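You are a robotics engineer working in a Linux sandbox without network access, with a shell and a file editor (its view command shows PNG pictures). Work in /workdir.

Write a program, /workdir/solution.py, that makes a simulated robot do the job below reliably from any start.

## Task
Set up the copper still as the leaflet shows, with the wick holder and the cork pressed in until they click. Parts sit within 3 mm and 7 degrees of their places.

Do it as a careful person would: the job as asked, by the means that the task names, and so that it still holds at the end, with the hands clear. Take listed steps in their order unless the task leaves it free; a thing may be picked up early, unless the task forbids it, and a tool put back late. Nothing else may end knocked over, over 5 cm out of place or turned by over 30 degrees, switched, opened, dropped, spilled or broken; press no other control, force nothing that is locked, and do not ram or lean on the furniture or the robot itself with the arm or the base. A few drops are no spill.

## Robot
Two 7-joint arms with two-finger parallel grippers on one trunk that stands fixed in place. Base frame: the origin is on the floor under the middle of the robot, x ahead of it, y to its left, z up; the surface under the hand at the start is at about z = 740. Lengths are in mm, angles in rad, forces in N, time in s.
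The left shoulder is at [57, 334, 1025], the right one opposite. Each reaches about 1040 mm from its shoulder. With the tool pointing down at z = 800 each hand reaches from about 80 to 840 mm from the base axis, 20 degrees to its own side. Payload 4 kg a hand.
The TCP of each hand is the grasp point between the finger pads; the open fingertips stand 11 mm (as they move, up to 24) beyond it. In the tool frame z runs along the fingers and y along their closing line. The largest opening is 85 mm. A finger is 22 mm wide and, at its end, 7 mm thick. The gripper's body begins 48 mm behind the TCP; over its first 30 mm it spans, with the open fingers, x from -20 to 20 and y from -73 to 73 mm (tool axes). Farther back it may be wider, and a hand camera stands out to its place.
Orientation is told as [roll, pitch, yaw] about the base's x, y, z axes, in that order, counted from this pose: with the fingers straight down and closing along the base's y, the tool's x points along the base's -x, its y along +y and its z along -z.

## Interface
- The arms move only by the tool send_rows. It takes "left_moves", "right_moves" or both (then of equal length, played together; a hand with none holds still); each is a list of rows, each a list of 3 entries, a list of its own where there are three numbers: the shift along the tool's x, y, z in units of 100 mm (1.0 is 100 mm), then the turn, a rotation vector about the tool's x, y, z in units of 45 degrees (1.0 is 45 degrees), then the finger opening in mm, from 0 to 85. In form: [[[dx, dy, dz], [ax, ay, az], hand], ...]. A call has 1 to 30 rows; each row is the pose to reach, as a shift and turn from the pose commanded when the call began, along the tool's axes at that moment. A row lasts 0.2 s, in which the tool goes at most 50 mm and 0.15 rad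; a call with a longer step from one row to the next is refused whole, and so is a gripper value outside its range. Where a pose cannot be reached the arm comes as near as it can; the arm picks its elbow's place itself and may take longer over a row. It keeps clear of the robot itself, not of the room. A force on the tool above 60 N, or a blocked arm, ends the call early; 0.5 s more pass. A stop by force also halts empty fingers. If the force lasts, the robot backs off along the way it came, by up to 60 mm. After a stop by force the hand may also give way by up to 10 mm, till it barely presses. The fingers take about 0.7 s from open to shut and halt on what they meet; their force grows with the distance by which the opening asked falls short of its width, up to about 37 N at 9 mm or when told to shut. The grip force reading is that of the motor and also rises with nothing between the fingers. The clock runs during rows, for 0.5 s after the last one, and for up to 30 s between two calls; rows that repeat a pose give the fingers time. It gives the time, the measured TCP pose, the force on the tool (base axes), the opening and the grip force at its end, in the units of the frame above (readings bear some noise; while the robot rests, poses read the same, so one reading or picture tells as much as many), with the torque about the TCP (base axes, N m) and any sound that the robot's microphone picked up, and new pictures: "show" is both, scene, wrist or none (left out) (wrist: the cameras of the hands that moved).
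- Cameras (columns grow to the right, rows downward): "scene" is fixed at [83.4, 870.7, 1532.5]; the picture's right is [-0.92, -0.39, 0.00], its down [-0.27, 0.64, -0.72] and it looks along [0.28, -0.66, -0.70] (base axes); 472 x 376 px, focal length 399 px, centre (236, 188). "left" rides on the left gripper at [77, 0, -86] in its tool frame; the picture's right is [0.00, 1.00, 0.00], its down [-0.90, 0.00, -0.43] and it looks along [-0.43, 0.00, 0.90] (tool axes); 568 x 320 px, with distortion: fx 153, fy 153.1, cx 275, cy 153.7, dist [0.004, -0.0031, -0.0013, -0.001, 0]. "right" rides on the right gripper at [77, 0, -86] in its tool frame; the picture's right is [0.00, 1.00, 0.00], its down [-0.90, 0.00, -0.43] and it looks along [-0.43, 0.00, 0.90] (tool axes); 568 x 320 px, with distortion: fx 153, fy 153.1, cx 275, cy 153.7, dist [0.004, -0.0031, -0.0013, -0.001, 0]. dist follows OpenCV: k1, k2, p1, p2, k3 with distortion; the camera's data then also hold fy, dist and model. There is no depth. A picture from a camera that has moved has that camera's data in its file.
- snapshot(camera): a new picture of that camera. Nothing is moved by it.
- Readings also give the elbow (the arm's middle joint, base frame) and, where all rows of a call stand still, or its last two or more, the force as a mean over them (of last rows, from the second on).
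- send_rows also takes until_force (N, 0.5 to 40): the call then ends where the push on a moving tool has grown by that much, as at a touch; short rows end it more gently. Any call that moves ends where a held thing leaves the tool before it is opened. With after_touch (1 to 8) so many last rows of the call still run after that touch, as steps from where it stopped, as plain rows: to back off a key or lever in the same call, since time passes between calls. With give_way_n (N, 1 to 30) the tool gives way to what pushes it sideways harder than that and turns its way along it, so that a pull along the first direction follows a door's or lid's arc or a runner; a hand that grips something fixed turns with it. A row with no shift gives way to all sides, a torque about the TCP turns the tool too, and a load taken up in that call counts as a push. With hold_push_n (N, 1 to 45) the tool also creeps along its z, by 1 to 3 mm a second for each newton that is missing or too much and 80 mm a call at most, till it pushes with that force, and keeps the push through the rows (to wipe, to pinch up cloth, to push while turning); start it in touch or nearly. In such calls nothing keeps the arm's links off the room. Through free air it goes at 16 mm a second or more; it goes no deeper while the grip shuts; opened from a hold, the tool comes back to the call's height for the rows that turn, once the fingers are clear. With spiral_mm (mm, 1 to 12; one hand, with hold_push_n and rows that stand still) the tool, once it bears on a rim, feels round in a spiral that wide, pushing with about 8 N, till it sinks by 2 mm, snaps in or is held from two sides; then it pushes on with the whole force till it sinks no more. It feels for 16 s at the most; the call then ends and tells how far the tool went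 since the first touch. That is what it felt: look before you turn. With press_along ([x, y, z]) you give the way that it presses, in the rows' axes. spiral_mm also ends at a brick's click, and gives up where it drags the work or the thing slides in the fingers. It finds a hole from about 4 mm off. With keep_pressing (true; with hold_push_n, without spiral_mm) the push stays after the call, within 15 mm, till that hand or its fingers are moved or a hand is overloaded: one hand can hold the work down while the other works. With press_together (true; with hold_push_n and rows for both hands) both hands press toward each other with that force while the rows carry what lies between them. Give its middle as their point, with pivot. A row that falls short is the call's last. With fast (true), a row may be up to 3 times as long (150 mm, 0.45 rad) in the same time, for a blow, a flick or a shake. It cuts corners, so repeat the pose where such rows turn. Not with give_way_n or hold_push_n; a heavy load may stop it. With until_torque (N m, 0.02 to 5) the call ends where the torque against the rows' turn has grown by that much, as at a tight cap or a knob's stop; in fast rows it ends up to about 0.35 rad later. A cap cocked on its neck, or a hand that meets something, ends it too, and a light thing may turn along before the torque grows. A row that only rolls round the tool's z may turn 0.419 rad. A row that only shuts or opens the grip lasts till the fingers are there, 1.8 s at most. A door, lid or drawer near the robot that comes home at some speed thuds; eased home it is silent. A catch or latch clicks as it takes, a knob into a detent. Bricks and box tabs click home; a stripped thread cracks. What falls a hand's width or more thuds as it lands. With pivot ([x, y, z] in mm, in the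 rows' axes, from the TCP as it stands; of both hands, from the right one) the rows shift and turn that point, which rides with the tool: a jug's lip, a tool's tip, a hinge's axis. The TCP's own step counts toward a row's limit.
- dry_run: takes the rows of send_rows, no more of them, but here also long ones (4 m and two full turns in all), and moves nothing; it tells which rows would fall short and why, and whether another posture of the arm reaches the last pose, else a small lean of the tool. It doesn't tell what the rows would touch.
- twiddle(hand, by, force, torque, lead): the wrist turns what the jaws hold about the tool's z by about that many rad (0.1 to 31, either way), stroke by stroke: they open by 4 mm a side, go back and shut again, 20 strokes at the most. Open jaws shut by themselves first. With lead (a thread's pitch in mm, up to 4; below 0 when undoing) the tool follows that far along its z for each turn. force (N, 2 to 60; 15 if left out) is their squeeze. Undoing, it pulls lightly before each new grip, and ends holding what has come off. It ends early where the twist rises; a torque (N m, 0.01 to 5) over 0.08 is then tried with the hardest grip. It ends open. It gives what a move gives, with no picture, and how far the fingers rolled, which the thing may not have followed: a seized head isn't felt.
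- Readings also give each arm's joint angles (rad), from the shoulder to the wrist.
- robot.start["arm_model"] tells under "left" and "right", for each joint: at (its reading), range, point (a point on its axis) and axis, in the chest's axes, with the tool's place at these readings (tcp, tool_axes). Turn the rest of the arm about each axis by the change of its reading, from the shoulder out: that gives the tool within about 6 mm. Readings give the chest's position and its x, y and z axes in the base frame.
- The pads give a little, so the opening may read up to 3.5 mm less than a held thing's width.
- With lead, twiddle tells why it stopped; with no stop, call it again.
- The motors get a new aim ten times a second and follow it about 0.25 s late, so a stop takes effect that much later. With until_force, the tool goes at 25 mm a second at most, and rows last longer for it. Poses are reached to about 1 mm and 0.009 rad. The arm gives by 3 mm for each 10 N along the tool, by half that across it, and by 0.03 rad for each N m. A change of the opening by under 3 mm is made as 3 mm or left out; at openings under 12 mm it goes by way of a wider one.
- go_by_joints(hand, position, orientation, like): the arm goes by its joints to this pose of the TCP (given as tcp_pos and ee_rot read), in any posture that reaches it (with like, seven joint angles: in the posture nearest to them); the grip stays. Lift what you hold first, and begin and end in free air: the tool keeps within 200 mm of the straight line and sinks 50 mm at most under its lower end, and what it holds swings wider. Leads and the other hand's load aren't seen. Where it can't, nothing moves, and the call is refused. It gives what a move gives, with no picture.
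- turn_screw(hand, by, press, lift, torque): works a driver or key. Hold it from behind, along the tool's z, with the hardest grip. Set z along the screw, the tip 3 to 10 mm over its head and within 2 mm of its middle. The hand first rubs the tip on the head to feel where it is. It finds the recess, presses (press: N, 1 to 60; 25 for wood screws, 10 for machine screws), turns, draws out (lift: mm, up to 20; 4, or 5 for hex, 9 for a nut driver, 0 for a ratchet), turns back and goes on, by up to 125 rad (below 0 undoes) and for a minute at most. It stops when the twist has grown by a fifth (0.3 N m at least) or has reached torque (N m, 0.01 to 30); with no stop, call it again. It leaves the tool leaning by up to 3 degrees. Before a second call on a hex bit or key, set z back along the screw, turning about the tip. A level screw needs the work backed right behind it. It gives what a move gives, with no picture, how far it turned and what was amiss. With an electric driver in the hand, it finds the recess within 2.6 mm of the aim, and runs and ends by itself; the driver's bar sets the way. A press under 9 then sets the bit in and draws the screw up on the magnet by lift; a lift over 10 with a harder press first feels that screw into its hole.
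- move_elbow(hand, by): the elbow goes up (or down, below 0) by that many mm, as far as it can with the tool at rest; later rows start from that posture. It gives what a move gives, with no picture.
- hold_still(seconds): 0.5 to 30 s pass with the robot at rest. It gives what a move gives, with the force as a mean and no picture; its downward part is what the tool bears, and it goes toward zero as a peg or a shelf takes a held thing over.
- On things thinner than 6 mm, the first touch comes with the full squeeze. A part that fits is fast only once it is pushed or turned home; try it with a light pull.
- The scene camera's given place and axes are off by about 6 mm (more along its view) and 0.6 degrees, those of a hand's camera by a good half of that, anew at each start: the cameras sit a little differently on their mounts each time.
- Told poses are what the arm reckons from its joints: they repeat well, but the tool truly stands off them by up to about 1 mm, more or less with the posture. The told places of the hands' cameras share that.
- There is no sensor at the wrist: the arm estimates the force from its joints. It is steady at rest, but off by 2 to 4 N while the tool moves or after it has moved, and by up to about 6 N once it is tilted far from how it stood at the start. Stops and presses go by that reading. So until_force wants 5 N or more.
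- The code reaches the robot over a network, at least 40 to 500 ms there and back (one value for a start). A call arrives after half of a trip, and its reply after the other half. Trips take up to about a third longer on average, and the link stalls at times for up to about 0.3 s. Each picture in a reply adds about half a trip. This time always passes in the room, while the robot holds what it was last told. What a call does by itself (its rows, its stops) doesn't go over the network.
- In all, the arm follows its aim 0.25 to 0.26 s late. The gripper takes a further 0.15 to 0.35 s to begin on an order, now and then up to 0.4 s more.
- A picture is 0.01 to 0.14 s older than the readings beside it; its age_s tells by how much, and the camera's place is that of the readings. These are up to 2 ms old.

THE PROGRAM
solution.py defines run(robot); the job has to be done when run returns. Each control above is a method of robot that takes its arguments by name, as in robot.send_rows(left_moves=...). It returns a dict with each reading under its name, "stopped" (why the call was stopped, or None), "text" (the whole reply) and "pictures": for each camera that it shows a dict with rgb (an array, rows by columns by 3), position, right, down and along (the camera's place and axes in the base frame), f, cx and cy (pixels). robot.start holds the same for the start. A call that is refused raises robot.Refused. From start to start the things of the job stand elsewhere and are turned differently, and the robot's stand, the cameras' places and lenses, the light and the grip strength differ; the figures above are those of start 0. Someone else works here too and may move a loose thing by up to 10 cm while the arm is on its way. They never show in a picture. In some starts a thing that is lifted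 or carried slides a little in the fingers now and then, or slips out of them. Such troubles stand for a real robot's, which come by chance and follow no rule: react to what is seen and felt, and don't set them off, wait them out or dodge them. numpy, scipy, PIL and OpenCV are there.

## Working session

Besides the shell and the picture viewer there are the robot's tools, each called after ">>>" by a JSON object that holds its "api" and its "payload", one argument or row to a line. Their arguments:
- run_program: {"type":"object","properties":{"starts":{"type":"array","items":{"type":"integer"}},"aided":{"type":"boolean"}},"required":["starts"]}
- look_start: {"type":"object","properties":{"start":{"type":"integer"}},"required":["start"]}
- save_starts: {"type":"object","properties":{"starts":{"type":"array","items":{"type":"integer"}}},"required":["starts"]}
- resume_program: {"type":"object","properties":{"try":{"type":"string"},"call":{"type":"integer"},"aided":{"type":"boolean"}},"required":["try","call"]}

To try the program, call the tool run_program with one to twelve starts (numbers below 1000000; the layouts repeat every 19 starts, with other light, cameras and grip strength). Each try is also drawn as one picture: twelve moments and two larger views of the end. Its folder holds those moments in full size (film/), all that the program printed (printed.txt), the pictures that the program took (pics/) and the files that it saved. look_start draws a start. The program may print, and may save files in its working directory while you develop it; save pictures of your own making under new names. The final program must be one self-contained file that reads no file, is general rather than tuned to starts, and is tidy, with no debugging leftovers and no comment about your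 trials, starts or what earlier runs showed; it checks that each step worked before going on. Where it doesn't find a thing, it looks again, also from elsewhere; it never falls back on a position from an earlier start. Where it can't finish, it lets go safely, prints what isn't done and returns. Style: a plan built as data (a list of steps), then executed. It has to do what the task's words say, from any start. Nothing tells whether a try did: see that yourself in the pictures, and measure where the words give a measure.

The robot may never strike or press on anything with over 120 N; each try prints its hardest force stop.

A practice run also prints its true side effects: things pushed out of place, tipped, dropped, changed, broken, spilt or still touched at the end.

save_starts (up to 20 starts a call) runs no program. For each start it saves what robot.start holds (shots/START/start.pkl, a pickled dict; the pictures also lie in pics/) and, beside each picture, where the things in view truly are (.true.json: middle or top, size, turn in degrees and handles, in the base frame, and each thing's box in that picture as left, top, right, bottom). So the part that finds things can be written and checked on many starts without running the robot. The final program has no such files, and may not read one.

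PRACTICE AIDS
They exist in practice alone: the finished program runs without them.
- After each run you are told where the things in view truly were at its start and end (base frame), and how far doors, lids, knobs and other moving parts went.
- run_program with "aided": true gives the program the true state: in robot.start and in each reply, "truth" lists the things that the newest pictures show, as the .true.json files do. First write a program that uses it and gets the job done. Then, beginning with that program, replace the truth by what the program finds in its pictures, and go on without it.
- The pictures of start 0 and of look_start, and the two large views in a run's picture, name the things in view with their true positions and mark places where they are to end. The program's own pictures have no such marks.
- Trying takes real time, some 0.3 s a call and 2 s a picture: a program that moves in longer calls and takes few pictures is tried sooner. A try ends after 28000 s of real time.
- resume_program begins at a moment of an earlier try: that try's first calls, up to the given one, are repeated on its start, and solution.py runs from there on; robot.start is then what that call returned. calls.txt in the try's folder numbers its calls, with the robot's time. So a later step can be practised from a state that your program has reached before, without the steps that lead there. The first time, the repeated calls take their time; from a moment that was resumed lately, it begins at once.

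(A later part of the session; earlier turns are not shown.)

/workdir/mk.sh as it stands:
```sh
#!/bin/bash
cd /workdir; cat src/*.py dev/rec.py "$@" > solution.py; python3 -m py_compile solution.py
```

```bash
cd /workdir && cat src/50_room.py src/60_hand.py
```

```text
# ---------------------------------------------------------------- the room

FAR = 30.0      # clearances are not told apart beyond this


class Trouble(Exception):
    """A step did not go as it should."""


class Obstacle:
    """Points to keep away from, by a margin more than from others."""

    def __init__(self, points, margin=0.0):
        self.points, self.margin = np.asarray(points, np.float32), margin
        self.low, self.high = self.points.min(0) - margin, self.points.max(0) + margin

    def near(self, low, high):
        return (self.low < high + FAR).all() and (self.high > low - FAR).all()


class Thing:
    """A shape at its place in the room."""

    def __init__(self, name, shape, place, margin=0.0):
        self.name, self.shape, self.margin = name, shape, margin
        self.put(place)

    def put(self, place):
        self.pose, self.middle = place, carry(place, self.shape.middle)
        self.body = Obstacle(carry(place, self.shape.points), self.margin)


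def box_clearance(boxes, points):
    """The least distance from boxes to points, below 0 where a point is inside one."""
    points = points[((points > boxes[:, 0].min(0) - FAR) & (points < boxes[:, 1].max(0) + FAR)).all(1)]
    if not len(points):
        return FAR
    outside = [np.abs(points[:, k, None] - boxes[:, :, k].mean(1)) - np.ptp(boxes[:, :, k], axis=1) / 2
               for k in range(3)]
    return np.maximum(np.maximum(outside[0], outside[1]), outside[2]).min()


class Room:
    """The table, the walls to its right and behind it, and the things on it that are not in a hand."""

    def __init__(self, table):
        self.table, self.things = table, {}
        self.floor = TABLE + 280      # all that has not been found yet is taken to be lower than this
        sides = [(a + b) / 2 for a, b in zip(table, np.roll(table, 1, axis=0))]
        outward = unit(sides - table.mean(0))
        self.walls = [(outward[i], outward[i] @ sides[i]) for i in (outward[:, 1].argmin(), outward[:, 0].argmax())]

    def add(self, thing):
        self.things[thing.name] = thing
        return thing

    def bodies(self, skip=()):
        return [thing.body for thing in self.things.values() if thing not in skip]

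    def within(self, point, margin=0.0):
        return cv2.pointPolygonTest(self.table.astype(np.float32), tuple(map(float, point[:2])), True) >= margin

    def wall_clearance(self, points):
        sill = np.where(points[:, 2] > TABLE + 230, 28, 8)
        return min((offset - points[:, :2] @ normal - sill).min() for normal, offset in self.walls)

    def clearance(self, tool, boxes, obstacles):
        """How far boxes that ride with the tool stay from the table, the walls and these obstacles."""
        points = carry(tool, corners(boxes).reshape(-1, 3))
        low, high, back = points.min(0), points.max(0), inverse(tool).astype(np.float32)
        least = min(FAR, 3 * (low[2] - self.floor), self.wall_clearance(points))
        for obstacle in obstacles:
            if least > 0 and obstacle.near(low, high):
                local = obstacle.points @ back[:3, :3].T + back[:3, 3]
                grown = np.float32(boxes + [[-obstacle.margin], [obstacle.margin]])
                least = min(least, box_clearance(grown, local))
        return least

    def arm_clearance(self, spine, obstacles, radius=52.0):
        """The same for an arm that runs through these points."""
        least = min(FAR, self.wall_clearance(spine) - radius)
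        for start, end in zip(spine, spine[1:]):
            low, high, along = np.minimum(start, end) - radius, np.maximum(start, end) + radius, end - start
            for obstacle in obstacles:
                if obstacle.near(low, high):
                    offsets = obstacle.points - start
                    offsets -= np.outer(np.clip(offsets @ along / (along @ along), 0, 1), along)
                    least = min(least, np.sqrt((offsets ** 2).sum(1).min()) - radius - obstacle.margin)
        return least


# ---------------------------------------------------------------- arms

WRIST = np.array([0.0, 0.0, -310.0])      # where the wrist's axes meet, in the tool's frame
ROOMY = 10.0                              # the clearance that is kept on the way
LEEWAY = 0.2                              # the angle that is kept from the joints' ends


class Dropped(Trouble):
    """What the hand held has left it."""


class Chain:
    """An arm's joints, to foresee its postures."""

    def __init__(self, model, chest):
        self.rest, self.limits = np.array(model["at"]), np.array(model["range"])
        self.points, self.axes = np.array(model["point"]) + chest, unit(model["axis"])
        self.tool = pose(np.array(model["tcp"]) + chest, np.array(model["tool_axes"]).T)
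        self.shoulder = np.r_[self.points[0, :2], self.points[1, 2]]
        self.upper, self.lower = np.linalg.norm(self.points[[3, 5]] - self.points[[1, 3]], axis=1)

    def forward(self, joints):
        """The tool's pose, and a point on each joint's axis with that axis."""
        rotation, shift, points, axes = np.eye(3), np.zeros(3), [], []
        for point, axis, angle in zip(self.points, self.axes, joints - self.rest):
            points.append(rotation @ point + shift)
            axes.append(rotation @ axis)
            rotation = rotation @ turn(axis * angle)
            shift = points[-1] - rotation @ point
        return pose(shift, rotation) @ self.tool, np.array(points), np.array(axes)

    def spine(self, joints):
        return self.forward(joints)[1][[1, 3, 5, 6]]

    def in_reach(self, goal):
        return 265 < np.linalg.norm(carry(goal, WRIST) - self.shoulder) < self.upper + self.lower - 16

    def step(self, joints, goal, free=1.0):
        """The least change of the free joints that brings the tool to a goal close by, or None."""
        for _ in range(10):
            tool, points, axes = self.forward(joints)
            miss = np.r_[(goal[:3, 3] - tool[:3, 3]) / 300, cv2.Rodrigues(goal[:3, :3] @ tool[:3, :3].T)[0][:, 0]]
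            if np.linalg.norm(miss) < 3e-3:
                return joints
            rates = np.vstack([np.cross(axes, tool[:3, 3] - points).T / 300, axes.T]) * free
            change = rates.T @ np.linalg.solve(rates @ rates.T + 1e-4 * np.eye(6), miss)
            joints = joints + change / max(1, 2 * np.abs(change).max())
        return None

    def posture(self, goal):
        """The joints that bring the tool to the goal with the elbow straight up, or None."""
        if not self.in_reach(goal):
            return None
        out = carry(goal, WRIST) - self.shoulder
        a, b, c = self.upper, self.lower, np.linalg.norm(out)
        pitch = np.arccos(out[2] / c) - np.arccos((a * a + c * c - b * b) / (2 * a * c))
        bend = np.arccos((c * c - a * a - b * b) / (2 * a * b))
        point = np.arctan2(goal[:2, 2] @ unit(out[:2]), goal[2, 2]) % (2 * np.pi)
        joints = np.array([np.arctan2(out[1], out[0]) * self.axes[0, 2], pitch, 0, bend, 0, point - pitch - bend, 0])
        tool, _, axes = self.forward(joints)
        joints[6] = np.arctan2(np.cross(tool[:3, 0], goal[:3, 0]) @ axes[6], tool[:3, 0] @ goal[:3, 0])
        joints = self.step(joints, goal, np.arange(7) != 2)
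        return None if joints is None else wrap(joints)

    def leeway(self, joints):
        """The least angle that is left to any joint's end; a stretched elbow or wrist counts as one."""
        if joints is None:
            return -1.0
        return min((joints - self.limits[:, 0]).min(), (self.limits[:, 1] - joints).min(),
                   joints[3] - 0.15, joints[5] - 0.1)


def between(start, goal, pace, swing=0.14):
    """Evenly spaced poses after the start up to the goal, at most a pace and a swing apart."""
    shift, spin = goal[:3, 3] - start[:3, 3], turn_vector(goal[:3, :3] @ start[:3, :3].T)
    count = max(1, int(np.ceil(max(np.linalg.norm(shift) / pace, np.linalg.norm(spin) / swing))))
    return [pose(start[:3, 3] + shift * s, turn(spin * s) @ start[:3, :3])
            for s in np.arange(1, count + 1) / count]


def sweep(start, goal, corners_on_way, yaw, pace):
    """Poses from the start over some points to the goal, resting a row at each of them.  The tool turns
    on the legs that are not upright, going round the vertical by the given yaw."""
    points = np.array([start[:3, 3], *corners_on_way, goal[:3, 3]])
    legs = np.diff(points, axis=0)
    level = np.linalg.norm(legs[:, :2], axis=1) + 1e-3 * (np.arange(len(legs)) == len(legs) // 2)
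    marks = np.r_[0, np.cumsum(level) / level.sum()]
    lean = turn_vector(turn(-UP * yaw) @ goal[:3, :3] @ start[:3, :3].T)
    poses = []
    for point, leg, first, last in zip(points, legs, marks, marks[1:]):
        count = np.ceil(max(np.linalg.norm(leg) / pace, (last - first) * np.linalg.norm(UP * yaw + lean) / 0.125))
        for s in np.arange(1, count + 1) / max(count, 1):
            share = first + s * (last - first)
            poses.append(pose(point + s * leg, turn(UP * yaw * share) @ turn(lean * share) @ start[:3, :3]))
        poses += poses[-1:] * (count > 0)
    return poses[:-1] or [goal]


class Link:
    """The robot, and the newest of its readings."""

    def __init__(self, robot):
        self.robot, self.readings = robot, robot.start

    def call(self, control, **arguments):
        try:
            reply = getattr(self.robot, control)(**arguments)
        except self.robot.Refused as reason:
            raise Trouble(f"{control} was refused: {reason}") from reason
        if "left_tcp_pos" in reply:
            self.readings = reply
        return reply


class Hand:
    """One arm with its gripper and camera.  It moves only while the other one is parked."""

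    def __init__(self, link, name):
        self.link, self.name, self.mount = link, name, Mount()
        self.side = 1 if name == "left" else -1
        self.chain = Chain(link.readings["arm_model"][name], np.array(link.readings["chest position"]))
        self.aim, self.opening = self.pose, 85.0
        self.room = self.other = self.load = self.hold = None
        self.home = pose((345, 55 + 345 * self.side, 1070), tool_axes(self.side * np.pi / 2))
        spine = np.vstack([self.chain.spine(self.chain.posture(self.home)), self.home[:3, 3]])
        self.parked = Obstacle([*np.vstack([np.linspace(a, b, 12) for a, b in zip(spine, spine[1:])]),
                                *carry(self.home, [(50, 0, -90), (50, 0, -160), (0, 25, -60), (0, -25, -60)])], 55)
        self.foot = Obstacle(self.chain.shoulder + np.outer(np.arange(-300, 30, 30), UP), 60)
        self.at_home = False

    def reading(self, what):
        return np.array(self.link.readings[f"{self.name}_{what}"], float)

    @property
    def pose(self):
        return pose(self.reading("tcp_pos"),
                    Rotation.from_euler("xyz", self.reading("ee_rot")).as_matrix() @ tool_axes(0))

    @property
    def gap(self):
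        return float(self.reading("finger_gap"))

    # -- what is in the way

    def boxes(self, gap=None):
        """Boxes round the hand at this opening; if none is given, as it is, with its load."""
        boxes = [finger_boxes(self.gap if gap is None else gap), HAND_BOXES]
        if gap is None and self.load:
            points = self.load.shape.points
            for slab in np.array_split(carry(self.hold, points[np.argsort(points[:, 2])]), 3):
                boxes.append([[slab.min(0), slab.max(0)]])
        return np.vstack(boxes)

    def clearance(self, tool, boxes, skip=()):
        return self.room.clearance(tool, boxes, [*self.room.bodies(skip), self.other.parked, self.other.foot, self.foot])

    def ease(self, joints):
        """The leeway of a posture; below 0 if the arm comes too near to something in it."""
        leeway = self.chain.leeway(joints)
        if leeway > 0 and self.room.arm_clearance(self.chain.spine(joints), [*self.room.bodies(), self.other.parked]) < 5:
            return -1.0
        return leeway

    def passable(self, poses):
        """Whether the hand can go through these poses from where it is."""
        boxes, joints = self.boxes(), self.reading("joint angles")
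        if not all(map(self.chain.in_reach, poses[2:])):
            return False
        fine = [p for a, b in zip([self.aim, *poses], poses) for p in between(a, b, 2 * ROOMY)]
        at_first = self.clearance(self.aim, boxes)
        if any(self.clearance(p, boxes) < min(ROOMY, at_first - 1 + 2 * i) for i, p in enumerate(fine)):
            return False
        least = min(LEEWAY / 2, self.ease(joints) - 0.02)
        for p in poses:
            joints = self.chain.step(joints, p)
            if joints is None or self.ease(joints) < least:
                return False
        return True

    def route(self, goal, patience=0):
        """Rows that lead to the goal, as low and as short as there is room for, or None."""
        there = self.chain.posture(goal)
        if there is None:
            return None
        here, start = self.reading("joint angles"), self.aim
        swing = (there - here) @ (1, 0, -1, 0, 0, 0, 1) * self.chain.axes[0, 2]      # roughly the turn about the vertical
        yaw = swing + wrap(np.arctan2(*goal[1::-1, 1]) - np.arctan2(*start[1::-1, 1]) - swing)
        a, b = start[:3, 3], goal[:3, 3]
        top = max(a[2], b[2])
        ways = [[]] + [[(*a[:2], top + up), (*b[:2], top + up)] for up in (0, 35, 70, 120, 180)]
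        chance = np.random.default_rng(0)
        detours = []
        for _ in range(patience):
            bearing, out = self.side * chance.uniform(-1.1, 0.5), chance.uniform(300, 580)
            hub = (*(self.chain.shoulder[:2] + out * np.array([np.cos(bearing), np.sin(bearing)])),
                   chance.uniform(860, 1130))
            detours.append([a + UP * chance.choice([0, 30, 70]), hub, b + UP * chance.choice([0, 30, 70])])
        detours.sort(key=lambda way: np.linalg.norm(np.diff([a, *way, b], axis=0), axis=1).sum())
        for way in ways + detours:
            poses = sweep(start, goal, way, yaw, 36 if self.load else 46)
            if self.passable(poses):
                return poses
        return None

    # -- moving

    def send(self, poses, **options):
        """One call of rows.  Returns the reply; "done" in it tells that no stop or limit cut it short."""
        steps = [inverse(self.aim) @ p for p in poses]
        rows = [[(s[:3, 3] / 100).tolist(), (turn_vector(s[:3, :3]) / (np.pi / 4)).tolist(), float(self.opening)]
                for s in steps]
        reply = self.link.call("send_rows", **{f"{self.name}_moves": rows}, **options)
        reply["done"] = not reply["stopped"] and "out of reach" not in reply["text"]
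        self.aim = poses[-1] if reply["done"] and "hold_push_n" not in options else self.pose
        self.at_home = False
        if self.load and "left the tool" in (reply["stopped"] or ""):
            raise Dropped(f"the {self.load.name} slipped out of the fingers")
        return reply

    def follow(self, poses):
        for first in range(0, len(poses), 23):
            reply = self.send(poses[first:first + 23])
            if not reply["done"]:
                raise Trouble(f"the {self.name} arm was stopped: {reply['stopped'] or 'out of reach'}")

    def go(self, goal, pace=40.0):
        """Straight to a pose close by."""
        self.follow(between(self.aim, goal, pace))

    def settle_elbow(self, goal):
        """By the joints to the goal, with the elbow straight up."""
        turned_by = Rotation.from_matrix(goal[:3, :3] @ tool_axes(0)).as_euler("xyz")
        reply = self.link.call("go_by_joints", hand=self.name, position=goal[:3, 3].tolist(),
                               orientation=turned_by.tolist(), like=self.chain.posture(goal).tolist())
        self.aim = self.pose if reply["stopped"] else goal

    def travel(self, goal, poses=None):
        """To any pose in free air."""
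        self.other.park()
        poses = poses or self.route(goal, 60)
        if not poses:
            raise Trouble(f"the {self.name} arm finds no free way")
        self.follow(poses)
        if abs(self.reading("joint angles")[2]) > 0.5 and self.clearance(goal, self.boxes()) > 2 * ROOMY:
            self.settle_elbow(goal)

    def park(self):
        if not self.at_home:
            self.follow(self.route(self.home, 100) or between(self.aim, self.home, 20))
            self.settle_elbow(self.home)
            self.at_home = True

    def grip(self, opening):
        self.opening = opening
        return self.send([self.aim])

    # -- looking

    def look(self):
        reply = self.link.call("snapshot", camera=self.name)
        shot = Shot(reply["pictures"][self.name], self.pose, self.gap, self.mount)
        if self.load:
            shot.blind |= shot.cover([carry(shot.tool @ self.hold, self.load.shape.points)], 2)
        return shot

    def look_at(self, target, distance, slant=0.0, facing=None):
        """A picture of a point from about that distance, along a line about that far off the vertical,
        if it can be had.  facing: the yaw that the line should have."""
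        self.other.park()
        options = []
        for yaw, far, off, steep in itertools.product(
                np.arange(12) * np.pi / 6 + (facing or 0), (1, 1.25, 1.6, 2.1),
                (-0.05, 0.12) if self.load else (-0.15, -0.45, 0.1), {slant, -slant, 0.3, -0.3, 0.6, -0.6, 0.9}):
            axes = tool_axes(yaw, steep + off)
            line = turn(UP * yaw) @ (np.sin(steep), 0, -np.cos(steep))
            tool = pose(target - far * distance * line - axes @ CAMERA_AT, axes)
            cost = (2.5 * np.log(far) + 3.5 * abs(abs(steep) - slant) + 0.5 * abs(off + 0.1) + 0.3 * abs(steep + off)
                    + np.linalg.norm(tool[:3, 3] - self.aim[:3, 3]) / 600
                    + (0.12 * (3 - np.trace(axes.T @ self.aim[:3, :3])) if facing is None
                       else 1.2 * abs(wrap(yaw + np.pi * (steep < 0) - facing))))
            if self.chain.in_reach(tool):
                options.append((cost, tool))
        boxes, tries = self.boxes(), 0
        for _, tool in sorted(options, key=lambda option: option[0]):
            if self.clearance(tool, boxes) > ROOMY + 2 and self.ease(self.chain.posture(tool)) > LEEWAY + 0.1:
                poses, tries = self.route(tool, 10), tries + 1
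                if poses:
                    self.travel(tool, poses)
                    return self.look()
                if tries > 12:
                    break
        raise Trouble(f"the {self.name} camera can't get a view")
```

```bash
cd /workdir && cat src/70_survey.py dev/rec.py dev/e6.py vt.py fake.py t8.py lay.py tr.py
```

```text
# ---------------------------------------------------------------- getting to know the table

ON_TABLE = np.array([1, 1, 0, 0, 0, 0])
TURNING = np.array([0, 0, 0, 0, 0, 1])


def best_fit(evidence, shots, shape, rest, period, outline=None, count=4):
    """Of a large shape's likeliest places the one where its edges fit best, as (quality, pose)."""
    found = [(0.0, None)]
    for score, place in evidence.matches(shape, rest, period, count):
        place, support = fit(outline or shape, place, shots, 15 * ON_TABLE + 0.1 * TURNING, spreads=(4, 3, 2, 1.5, 1))
        found.append((score + support, place))
    return max(found, key=lambda pair: pair[0])


class Crew:
    """Both hands, and what is known of the room."""

    def __init__(self, robot):
        self.link = Link(robot)
        self.hands = [Hand(self.link, "left"), Hand(self.link, "right")]
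        self.hands[0].other, self.hands[1].other = self.hands[::-1]
        self.room = None

    def nearest(self, point):
        return sorted(self.hands, key=lambda hand: np.linalg.norm(point[:2] - hand.chain.shoulder[:2]))

    def overview(self):
        """Finds the table, the leaflet and the board from high above."""
        shots = [hand.look() for hand in self.hands]
        for hand in self.hands:
            hand.settle_elbow(hand.home)
            hand.at_home = True
            shots.append(hand.look())
        for slant in (0.6, 0.9, 0.3):
            self.know_table(Evidence(shots, (0, -1000), (1400, 1100), 6, 0).table())
            middle = self.room.table.mean(0)
            for hand in self.hands:
                shots.append(hand.look_at(np.r_[middle + (120, 130 * hand.side), TABLE + 60], 450, slant, -0.4 * hand.side))
            evidence = Evidence(shots, (0, -1000), (1400, 1100), 6, 110)
            self.know_table(evidence.table())
            evidence.rule_out(~evidence.inside(self.room.table))
            upright, leaflet = best_fit(evidence, shots, LEAFLET_FOOT, pose(yaw=-0.7) @ LEAFLET_REST, 1.4, LEAFLET)
            flat, board = best_fit(evidence, shots, BOARD, np.eye(4), 2 * np.pi)
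            print("overview", self.room.table.min(0).round(), self.room.table.max(0).round(), round(upright, 2), leaflet[:2, 3].round(), round(flat, 2), board[:2, 3].round(), round(np.degrees(yaw_of(board))))  # DEV
            if min(upright, flat) > 0.8:
                self.room.add(Thing("leaflet", LEAFLET, leaflet, 8))
                self.room.add(Thing("board", BOARD, board))
                self.room.floor = TABLE + 100
                return
        raise Trouble("the board or the leaflet is not to be seen")

    def know_table(self, table):
        if table is None:
            raise Trouble("the table is not to be seen")
        self.room = Room(table)
        for hand in self.hands:
            hand.room = self.room

    def calibrate(self, hand):
        """Corrects how the hand's camera sits, by views of the board from several sides."""
        board = self.room.things["board"]
        bearing = np.arctan2(*(board.middle - hand.chain.shoulder)[1::-1])
        shots = [hand.look_at(board.middle, 210, slant, bearing + hand.side * yaw)
                 for yaw, slant in ((0.6, 0.7), (1.6, 0.15), (3.0, 0.0), (4.4, 0.3), (5.5, 0.55))]
        fits = []
        for flip in (0, np.pi):
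            hand.mount.fix = np.eye(4)
            place, _ = fit(BOARD, board.pose @ pose(yaw=flip), shots, 10 * ON_TABLE + 0.05 * TURNING, spreads=(6, 4, 3))
            place, support = fit(BOARD, place, shots, 10 * ON_TABLE + 0.05 * TURNING, mount=hand.mount,
                                 spreads=(4, 3, 2, 1.5, 1, 1, 0.7))
            fits.append((support, place, hand.mount.fix))
        support, place, hand.mount.fix = max(fits, key=lambda result: result[0])
        print("calibrate", [round(f[0], 2) for f in fits], place[:2, 3].round(1), hand.mount.fix[:3, 3].round(1), np.degrees(turn_vector(hand.mount.fix[:3, :3])).round(2))  # DEV
        board.put(place)
        return shots

    def scan(self, hand):
        """Pictures from above of the hand's half of the table."""
        low, high = self.room.table.min(0), self.room.table.max(0)
        leaflet, shots = self.room.things["leaflet"], []
        for column, y in enumerate((low[1] + high[1]) / 2 + hand.side * np.array([95, 290, 485])):
            for x in (low[0] + np.array([90, 275, 460]))[::1 if column % 2 else -1]:
                target = np.array([x, y, TABLE + 20])
                behind, beside, _ = carry(inverse(pose(leaflet.pose[:3, 3], yaw=yaw_of(leaflet.pose))), target)
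                if abs(beside) < 210 and behind > -40:
                    target[0] -= behind + 40
                shots.append(hand.look_at(target, 235))
        return shots


import pickle as _pk, time as _time
class Rec:
    """records all calls"""
    def __init__(s,robot):
        s._r=robot;s.start=robot.start;s.Refused=robot.Refused;s.tag='';s.f=open('log.pkl','wb');s.last=robot.start;s.n=0;s.put(('start',{},robot.start))
    def put(s,x): _pk.dump(x,s.f);s.f.flush()
    def __getattr__(s,n):
        f=getattr(s._r,n)
        def g(**kw):
            t=_time.time();r=f(**kw);r['real']=_time.time()-t;r['tag']=s.tag;s.n+=1
            if 'left_tcp_pos' not in r: s.put((n,kw,{**{k:v for k,v in s.last.items() if k.startswith(('left_','right_','t'))},**r,'noread':1}))
            else: s.last=r;s.put((n,kw,r))
            return r
        return g
    def save(s): pass
def run(robot):
    t0=_time.process_time();rec=Rec(robot);c=Crew(rec)
    rec.tag='over';c.overview()
    for h in c.hands[::-1]:
        rec.tag='cal';c.calibrate(h);rec.tag='scan';c.scan(h)
    _pk.dump(({h.name:h.mount.fix for h in c.hands},c.room.table,{k:t.pose for k,t in c.room.things.items()}),open('room.pkl','wb'))
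    print('cpu',round(_time.process_time()-t0))
import pickle,glob,sys,time
import numpy as np
np.set_printoptions(precision=2,suppress=True,linewidth=160)
for f in sorted(glob.glob('/workdir/src/[0-9]*.py')): exec(compile(open(f).read(),f,'exec'))
def toolpose(r,n): return pose(r[n+'_tcp_pos'],Rotation.from_euler('xyz',r[n+'_ee_rot']).as_matrix()@np.diag([-1.,1,-1]))
def rundir(run): return (glob.glob(f'/workdir/runs/{run}')+glob.glob(f'/workdir/runs/{run}_*'))[0]
def readlog(run):
    f=open(rundir(run)+'/log.pkl','rb');log=[]
    try:
        while 1: log.append(pickle.load(f))
    except (EOFError,pickle.UnpicklingError): pass
    return log[0] if isinstance(log[0],list) else log
def load(run):
    log=readlog(run);M={'left':Mount(),'right':Mount()};S=[]
    for i,(n,k,r) in enumerate(log):
        for a,p in r.get('pictures',{}).items():
            if a in M:
                s=Shot(p,toolpose(r,a),r[a+'_finger_gap'],M[a]);s.tag=r.get('tag','');s.arm=a;s.gap=r[a+'_finger_gap'];s.reply=r;s.i=i;S.append(s)
    return S,M,log
def overlay(shot,items,centre=None,size=60,out=420,gain=1.0):
    c=shot.project(carry(items[0][1],items[0][0].middle) if centre is None else np.array(centre,float))
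    k=out/size;A=np.array([[k,0,out/2-k*c[0]],[0,k,out/2-k*c[1]]])
    im=cv2.warpAffine(shot.rgb[...,::-1],A,(out,out),flags=cv2.INTER_CUBIC)
    im=np.clip(255*(im/255.)**0.75*gain,0,255).astype('u1')
    for sh,pl in items:
        e=carry(inverse(pl),shot.eye)
        P,_=sh.outline(e,np.linalg.norm(e-sh.middle)/153/k*7)
        for u,v in shot.project(carry(pl,P))@A[:,:2].T+A[:,2]:
            if abs(u)<5000 and abs(v)<5000: cv2.circle(im,(int(u*8),int(v*8)),7,(255,255,0),-1,cv2.LINE_AA,3)
    return im
def sheet(ims,cols,name='a'):
    ims=list(ims)
    while len(ims)%cols: ims.append(ims[0]*0)
    cv2.imwrite(f'/workdir/v/{name}.png',np.vstack([np.hstack(ims[j:j+cols]) for j in range(0,len(ims),cols)]))
from vt import *
class Fake:
    class Refused(Exception): pass
    def __init__(f,k):
        s=f.start=pickle.load(open(f'/workdir/shots/{k%19}/start.pkl','rb'));f.r=dict(s);f.n=0;f.t=0
        f.ch={n:Chain(s['arm_model'][n],np.array(s['chest position'])) for n in('left','right')};f.q={n:f.ch[n].rest.copy() for n in f.ch};f.aim={n:f.ch[n].tool for n in f.ch}
    def set(f,n,P,g=None):
        f.aim[n]=P;f.r=dict(f.r);f.r.update({n+'_tcp_pos':P[:3,3].tolist(),n+'_ee_rot':Rotation.from_matrix(P[:3,:3]@tool_axes(0)).as_euler('xyz').tolist(),n+'_joint angles':f.q[n].tolist()})
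        if g is not None: f.r[n+'_finger_gap']=g
    def send_rows(f,**k):
        f.n+=1
        for n in f.ch:
            if n+'_moves' not in k: continue
            A=L=f.aim[n];assert len(k[n+'_moves'])<=30;f.t+=.8+.2*len(k[n+'_moves'])
            for d,a,g in k[n+'_moves']:
                P=A@pose(np.array(d)*100,turn(np.array(a)*np.pi/4));q=f.ch[n].step(f.q[n],P)
                D=inverse(L)@P;assert np.linalg.norm(D[:3,3])<=50 and np.linalg.norm(turn_vector(D[:3,:3]))<=.15,D;L=P
                if f.ch[n].leeway(q)<0: print('LEEWAY',n,P[:3,3].round(),q)
                if q is not None: f.q[n]=q
            f.set(n,P,g)
        return dict(f.r)
    def go_by_joints(f,hand,position,orientation,like):
        f.n+=1;f.t+=2;f.q[hand]=np.array(like);f.set(hand,pose(position,Rotation.from_euler('xyz',orientation).as_matrix()@tool_axes(0)));return dict(f.r)
    def snapshot(f,camera): f.n+=1;f.t+=.5;return {'pictures':f.start['pictures'],'text':''}
from fake import *
from tr import tposes
for k in range(0,19,2):
    f=Fake(k);c=Crew(f);t=time.time()
    S=[h.look() for h in c.hands];c.know_table(Evidence(S,(0,-1000),(1400,1100),6,0).table())
    for h in c.hands: h.settle_elbow(h.home);h.at_home=True
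    mid=c.room.table.mean(0);out=[]
    for h in c.hands: s=h.look_at(np.r_[mid+(120,130*h.side),800],450,0.6,-0.4*h.side);out.append(h.aim[:3,3].round().tolist())
    c.room.add(Thing('leaflet',LEAFLET,pose((c.room.table.min(0)[0]+450,mid[1],740))@LEAFLET_REST,8));c.room.add(Thing('board',BOARD,tposes(k)[0][2]));c.room.floor=840
    for h in c.hands[::-1]:
        board=c.room.things['board'];bearing=np.arctan2(*(board.middle-h.chain.shoulder)[1::-1])
        for yaw,slant in ((0.6, 0.7), (1.6, 0.15), (3.0, 0.0), (4.4, 0.3), (5.5, 0.55)): h.look_at(board.middle,210,slant,bearing+h.side*yaw);out.append(round(h.reading('joint angles')[6],1))
        c.scan(h)
    print(k,f.n,round(f.t),round(time.time()-t,1),*out)
import json,glob,pickle,numpy as np,cv2
def truth(k):
    T={}
    for f in sorted(glob.glob(f'/workdir/shots/{k}/pics/*.true.json')):
        for t in json.load(open(f))['things']:
            T[(t['name'],round(t['centre'][0]),round(t['centre'][1]))]=t
    return list(T.values())
if __name__=='__main__':
  ims=[]
  for k in range(19):
    im=np.full((300,440,3),255,'u1');S=0.33
    P=lambda x,y:(int(220-y*S),int(330-x*S))
    for t in truth(k):
        x,y,z=t['centre'];a=np.radians(t['yaw']);w,h=t['size'][:2]
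        c=[P(x+np.cos(a)*i*w/2-np.sin(a)*j*h/2,y+np.sin(a)*i*w/2+np.cos(a)*j*h/2) for i,j in((1,1),(1,-1),(-1,-1),(-1,1))]
        cv2.polylines(im,[np.array(c)],True,(0,0,255) if t['tilt']>20 else (0,0,0));cv2.putText(im,t['name'].split()[-1][:3],P(x,y),0,0.35,(255,0,0))
    cv2.putText(im,str(k),(4,20),0,0.7,(0,100,0));cv2.circle(im,P(57,334),3,(0,128,0));cv2.circle(im,P(57,-334),3,(0,128,0));im[:,0]=0;im[0]=0
    ims.append(im)
  ims.append(im*0)
  cv2.imwrite('v/lay.png',np.vstack([np.hstack(ims[j:j+4]) for j in range(0,20,4)]))
# truth -> (name, shape, pose)
from vt import *
from lay import truth
NM={'still board':'board','spirit lamp':'lamp','iron leg':'leg','trivet ring':'trivet','copper boiler':'boiler','sieve plate':'sieve','copper column':'column','lavender basket':'basket','onion dome':'dome','blue flask':'flask','small funnel':'funnel','cooler tripod':'tripod','cooler can':'can','cooling coil':'coil'}
def tposes(k):
    out=[]
    for t in truth(k%19):
        n=NM[t['name']];sh=globals()[n.upper()];P=pose([*t['centre'][:2],754 if n=='leg' else 740],yaw=np.radians(t['yaw']))
        if n=='trivet': P=P@pose([0,-9,0])
        if n=='tripod': P=P@pose([0,-6.6,0])
        if n=='coil':
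            R=turn(UP*np.radians(t['yaw']-90))@turn([0,np.pi/2,0]);P=pose(np.array(t['centre'])-R[:,2]*63,R)
        out.append((n,sh,P))
    return out
def render(s,items):
    mat=np.full(s.size[::-1],-1);dep=np.full(s.size[::-1],np.inf);who=mat.copy()
    for i,(n,sh,P) in enumerate(items):
        m=s.cover([carry(P,sh.points)],1);v,u=np.nonzero(m)
        if not len(u): continue
        d,mm=sh.cast(carry(inverse(P),s.eye),s.rays(np.c_[u,v])@P[:3,:3]);k=d<dep[v,u]
        mat[v[k],u[k]]=mm[k];dep[v[k],u[k]]=d[k];who[v[k],u[k]]=i
    return mat,dep,who
```

```bash
cd /workdir && sed -i 's/poses += poses\[-1:\] \* (count > 0)/poses += poses[-1:] * int(count > 0)/' src/60_hand.py && timeout 550 python3 t8.py
```

```text
0 74 116 2.0 [423.0, 361.0, 1059.0] [423.0, -117.0, 1059.0] 1.5 1.6 0.4 -1.2 -1.9 1.3 1.4 0.2 -1.0 -1.5
2 72 113 2.0 [501.0, 253.0, 1059.0] [501.0, -225.0, 1059.0] 1.5 1.5 0.2 -1.0 -1.6 1.3 1.4 0.2 -1.0 -1.6
4 72 113 2.1 [471.0, 307.0, 1059.0] [471.0, -171.0, 1059.0] 1.5 1.4 0.2 -1.1 -1.7 1.3 1.4 0.2 -1.0 -1.6
6 72 112 2.1 [501.0, 253.0, 1059.0] [501.0, -225.0, 1059.0] 1.5 1.5 0.2 -1.0 -1.6 1.3 1.4 0.1 -1.0 -1.6
8 73 119 2.1 [576.0, 307.0, 1059.0] [576.0, -171.0, 1059.0] 1.8 1.0 0.2 -1.2 -1.9 1.6 1.5 0.2 -1.1 -1.7
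10 71 117 2.1 [555.0, 163.0, 1059.0] [555.0, -315.0, 1059.0] 1.8 1.6 0.3 -1.0 -1.9 1.8 1.0 0.1 -0.8 -1.9
12 72 111 2.1 [465.0, 262.0, 1059.0] [465.0, -216.0, 1059.0] 1.5 1.5 0.2 -1.0 -1.6 1.3 1.4 0.1 -1.0 -1.6
14 71 110 2.2 [450.0, 211.0, 1059.0] [450.0, -267.0, 1059.0] 1.6 1.5 0.3 -1.0 -1.9 1.6 1.4 0.1 -1.1 -1.8
16 72 113 2.3 [536.0, 305.0, 1059.0] [536.0, -173.0, 1059.0] 1.7 1.5 0.2 -1.1 -1.8 1.4 1.4 0.2 -1.0 -1.6
18 77 135 2.3 [450.0, 217.0, 1059.0] [450.0, -261.0, 1059.0] 1.4 1.5 0.3 -0.9 -1.8 1.4 1.4 0.1 -1.1 -1.7
```

```bash
cd /workdir && ./mk.sh dev/e6.py && echo ok
```

```text
ok
```

>>> {"api": "run_program", "payload": {
  "starts": [0,8]
}}

```text
start 0: the program ran to its end; ended at 117 s after 76 calls; force stops 0; side effects: none; picture: runs/009_start0/film.png
truly, at the start (base frame, mm): still board middle [531.0, 116.0, 756.0], turned 97.0 degrees; spirit lamp middle [465.0, 602.0, 753.0], turned 108.0 degrees; iron leg middle [274.0, 250.0, 786.0], turned -90.0 degrees; iron leg middle [275.0, 203.0, 786.0], turned -90.0 degrees; iron leg middle [275.0, 156.0, 786.0], turned -90.0 degrees; trivet ring middle [605.0, 539.0, 746.0], turned -30.0 degrees; copper boiler middle [491.0, 336.0, 774.0], turned 95.0 degrees; sieve plate middle [300.0, 328.0, 748.0], turned 86.0 degrees; copper column middle [383.0, 351.0, 768.0], turned 27.0 degrees; lavender basket middle [434.0, 524.0, 763.0], turned 78.0 degrees; onion dome middle [296.0, 514.0, 770.0], turned -18.0 degrees; blue flask middle [217.0, 224.0, 765.0], turned -180.0 degrees; small funnel middle [389.0, -20.0, 756.0], turned 124.0 degrees; cooler tripod middle [440.0, -145.0, 786.0], turned -7.0 degrees; cooler can middle [479.0, -247.0, 787.0], turned -6.0 degrees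; cooling coil middle [262.0, -265.0, 761.0], turned 99.0 degrees
truly, at the end (base frame, mm): still board middle [531.0, 116.0, 756.0], turned 97.0 degrees; spirit lamp middle [465.0, 602.0, 753.0], turned 108.0 degrees; iron leg middle [274.0, 250.0, 786.0], turned -90.0 degrees; iron leg middle [275.0, 203.0, 786.0], turned -90.0 degrees; iron leg middle [275.0, 156.0, 786.0], turned -90.0 degrees; trivet ring middle [605.0, 539.0, 746.0], turned -30.0 degrees; copper boiler middle [491.0, 336.0, 774.0], turned 95.0 degrees; sieve plate middle [300.0, 328.0, 748.0], turned 86.0 degrees; copper column middle [383.0, 351.0, 768.0], turned 27.0 degrees; lavender basket middle [434.0, 524.0, 763.0], turned 78.0 degrees; onion dome middle [296.0, 514.0, 770.0], turned -18.0 degrees; blue flask middle [217.0, 224.0, 765.0], turned -180.0 degrees; small funnel middle [389.0, -20.0, 756.0], turned 124.0 degrees; cooler tripod middle [440.0, -145.0, 786.0], turned -7.0 degrees; cooler can middle [479.0, -247.0, 787.0], turned -6.0 degrees; cooling coil middle [262.0, -265.0, 761.0], turned 99.0 degrees
overview [ 204. -478.] [900. 722.] 1.36 [661. 132.] 1.26 [532. 116.] 97
calibrate [np.float64(0.84), np.float64(0.51)] [531.9 117.6] [-0.4 -3.6  1.7] [-0.14  0.26 -0.36]
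calibrate [np.float64(0.79), np.float64(0.46)] [531.1 116.2] [-0.2  0.1  5.8] [-0.14 -0.01  0.1 ]
cpu 7

start 8: the program ran to its end; ended at 131 s after 75 calls; force stops 0; side effects: none; picture: runs/009_start8/film.png
truly, at the start (base frame, mm): still board middle [638.0, 79.0, 756.0], turned -99.0 degrees; spirit lamp middle [789.0, 115.0, 753.0], turned 154.0 degrees; iron leg middle [513.0, 213.0, 786.0], turned -92.0 degrees; iron leg middle [511.0, 166.0, 786.0], turned -92.0 degrees; iron leg middle [510.0, 119.0, 786.0], turned -92.0 degrees; trivet ring middle [838.0, 501.0, 746.0], turned 83.0 degrees; copper boiler middle [729.0, 337.0, 774.0], turned 169.0 degrees; sieve plate middle [511.0, 416.0, 748.0], turned -61.0 degrees; copper column middle [606.0, 418.0, 768.0], turned -54.0 degrees; lavender basket middle [548.0, 583.0, 763.0], turned -116.0 degrees; onion dome middle [589.0, 282.0, 770.0], turned -103.0 degrees; blue flask middle [547.0, -156.0, 765.0], turned 52.0 degrees; small funnel middle [427.0, -55.0, 756.0], turned 23.0 degrees; cooler tripod middle [634.0, -129.0, 786.0], turned -70.0 degrees; cooler can middle [650.0, -252.0, 787.0], turned -78.0 degrees; cooling coil middle [539.0, -282.0, 761.0], turned -141.0 degrees
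truly, at the end (base frame, mm): still board middle [638.0, 79.0, 756.0], turned -99.0 degrees; spirit lamp middle [789.0, 115.0, 753.0], turned 154.0 degrees; iron leg middle [513.0, 213.0, 786.0], turned -92.0 degrees; iron leg middle [511.0, 166.0, 786.0], turned -92.0 degrees; iron leg middle [510.0, 119.0, 786.0], turned -92.0 degrees; trivet ring middle [838.0, 501.0, 746.0], turned 83.0 degrees; copper boiler middle [729.0, 337.0, 774.0], turned 169.0 degrees; sieve plate middle [511.0, 416.0, 748.0], turned -61.0 degrees; copper column middle [606.0, 418.0, 768.0], turned -54.0 degrees; lavender basket middle [548.0, 583.0, 763.0], turned -116.0 degrees; onion dome middle [589.0, 282.0, 770.0], turned -103.0 degrees; blue flask middle [547.0, -156.0, 765.0], turned 52.0 degrees; small funnel middle [427.0, -55.0, 756.0], turned 23.0 degrees; cooler tripod middle [634.0, -129.0, 786.0], turned -70.0 degrees; cooler can middle [650.0, -252.0, 787.0], turned -78.0 degrees; cooling coil middle [539.0, -282.0, 761.0], turned -141.0 degrees
overview [ 402. -526.] [1092.  674.] 1.32 [859.  37.] 1.3 [639.  80.] -99
calibrate [np.float64(0.78), np.float64(0.45)] [638.1  79.9] [-0.8  0.2  1.3] [ 0.16 -0.04 -0.25]
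calibrate [np.float64(0.83), np.float64(0.48)] [638.6  78.4] [ 3.  -0.2  1.7] [ 0.27 -0.03  0.09]
cpu 7
```

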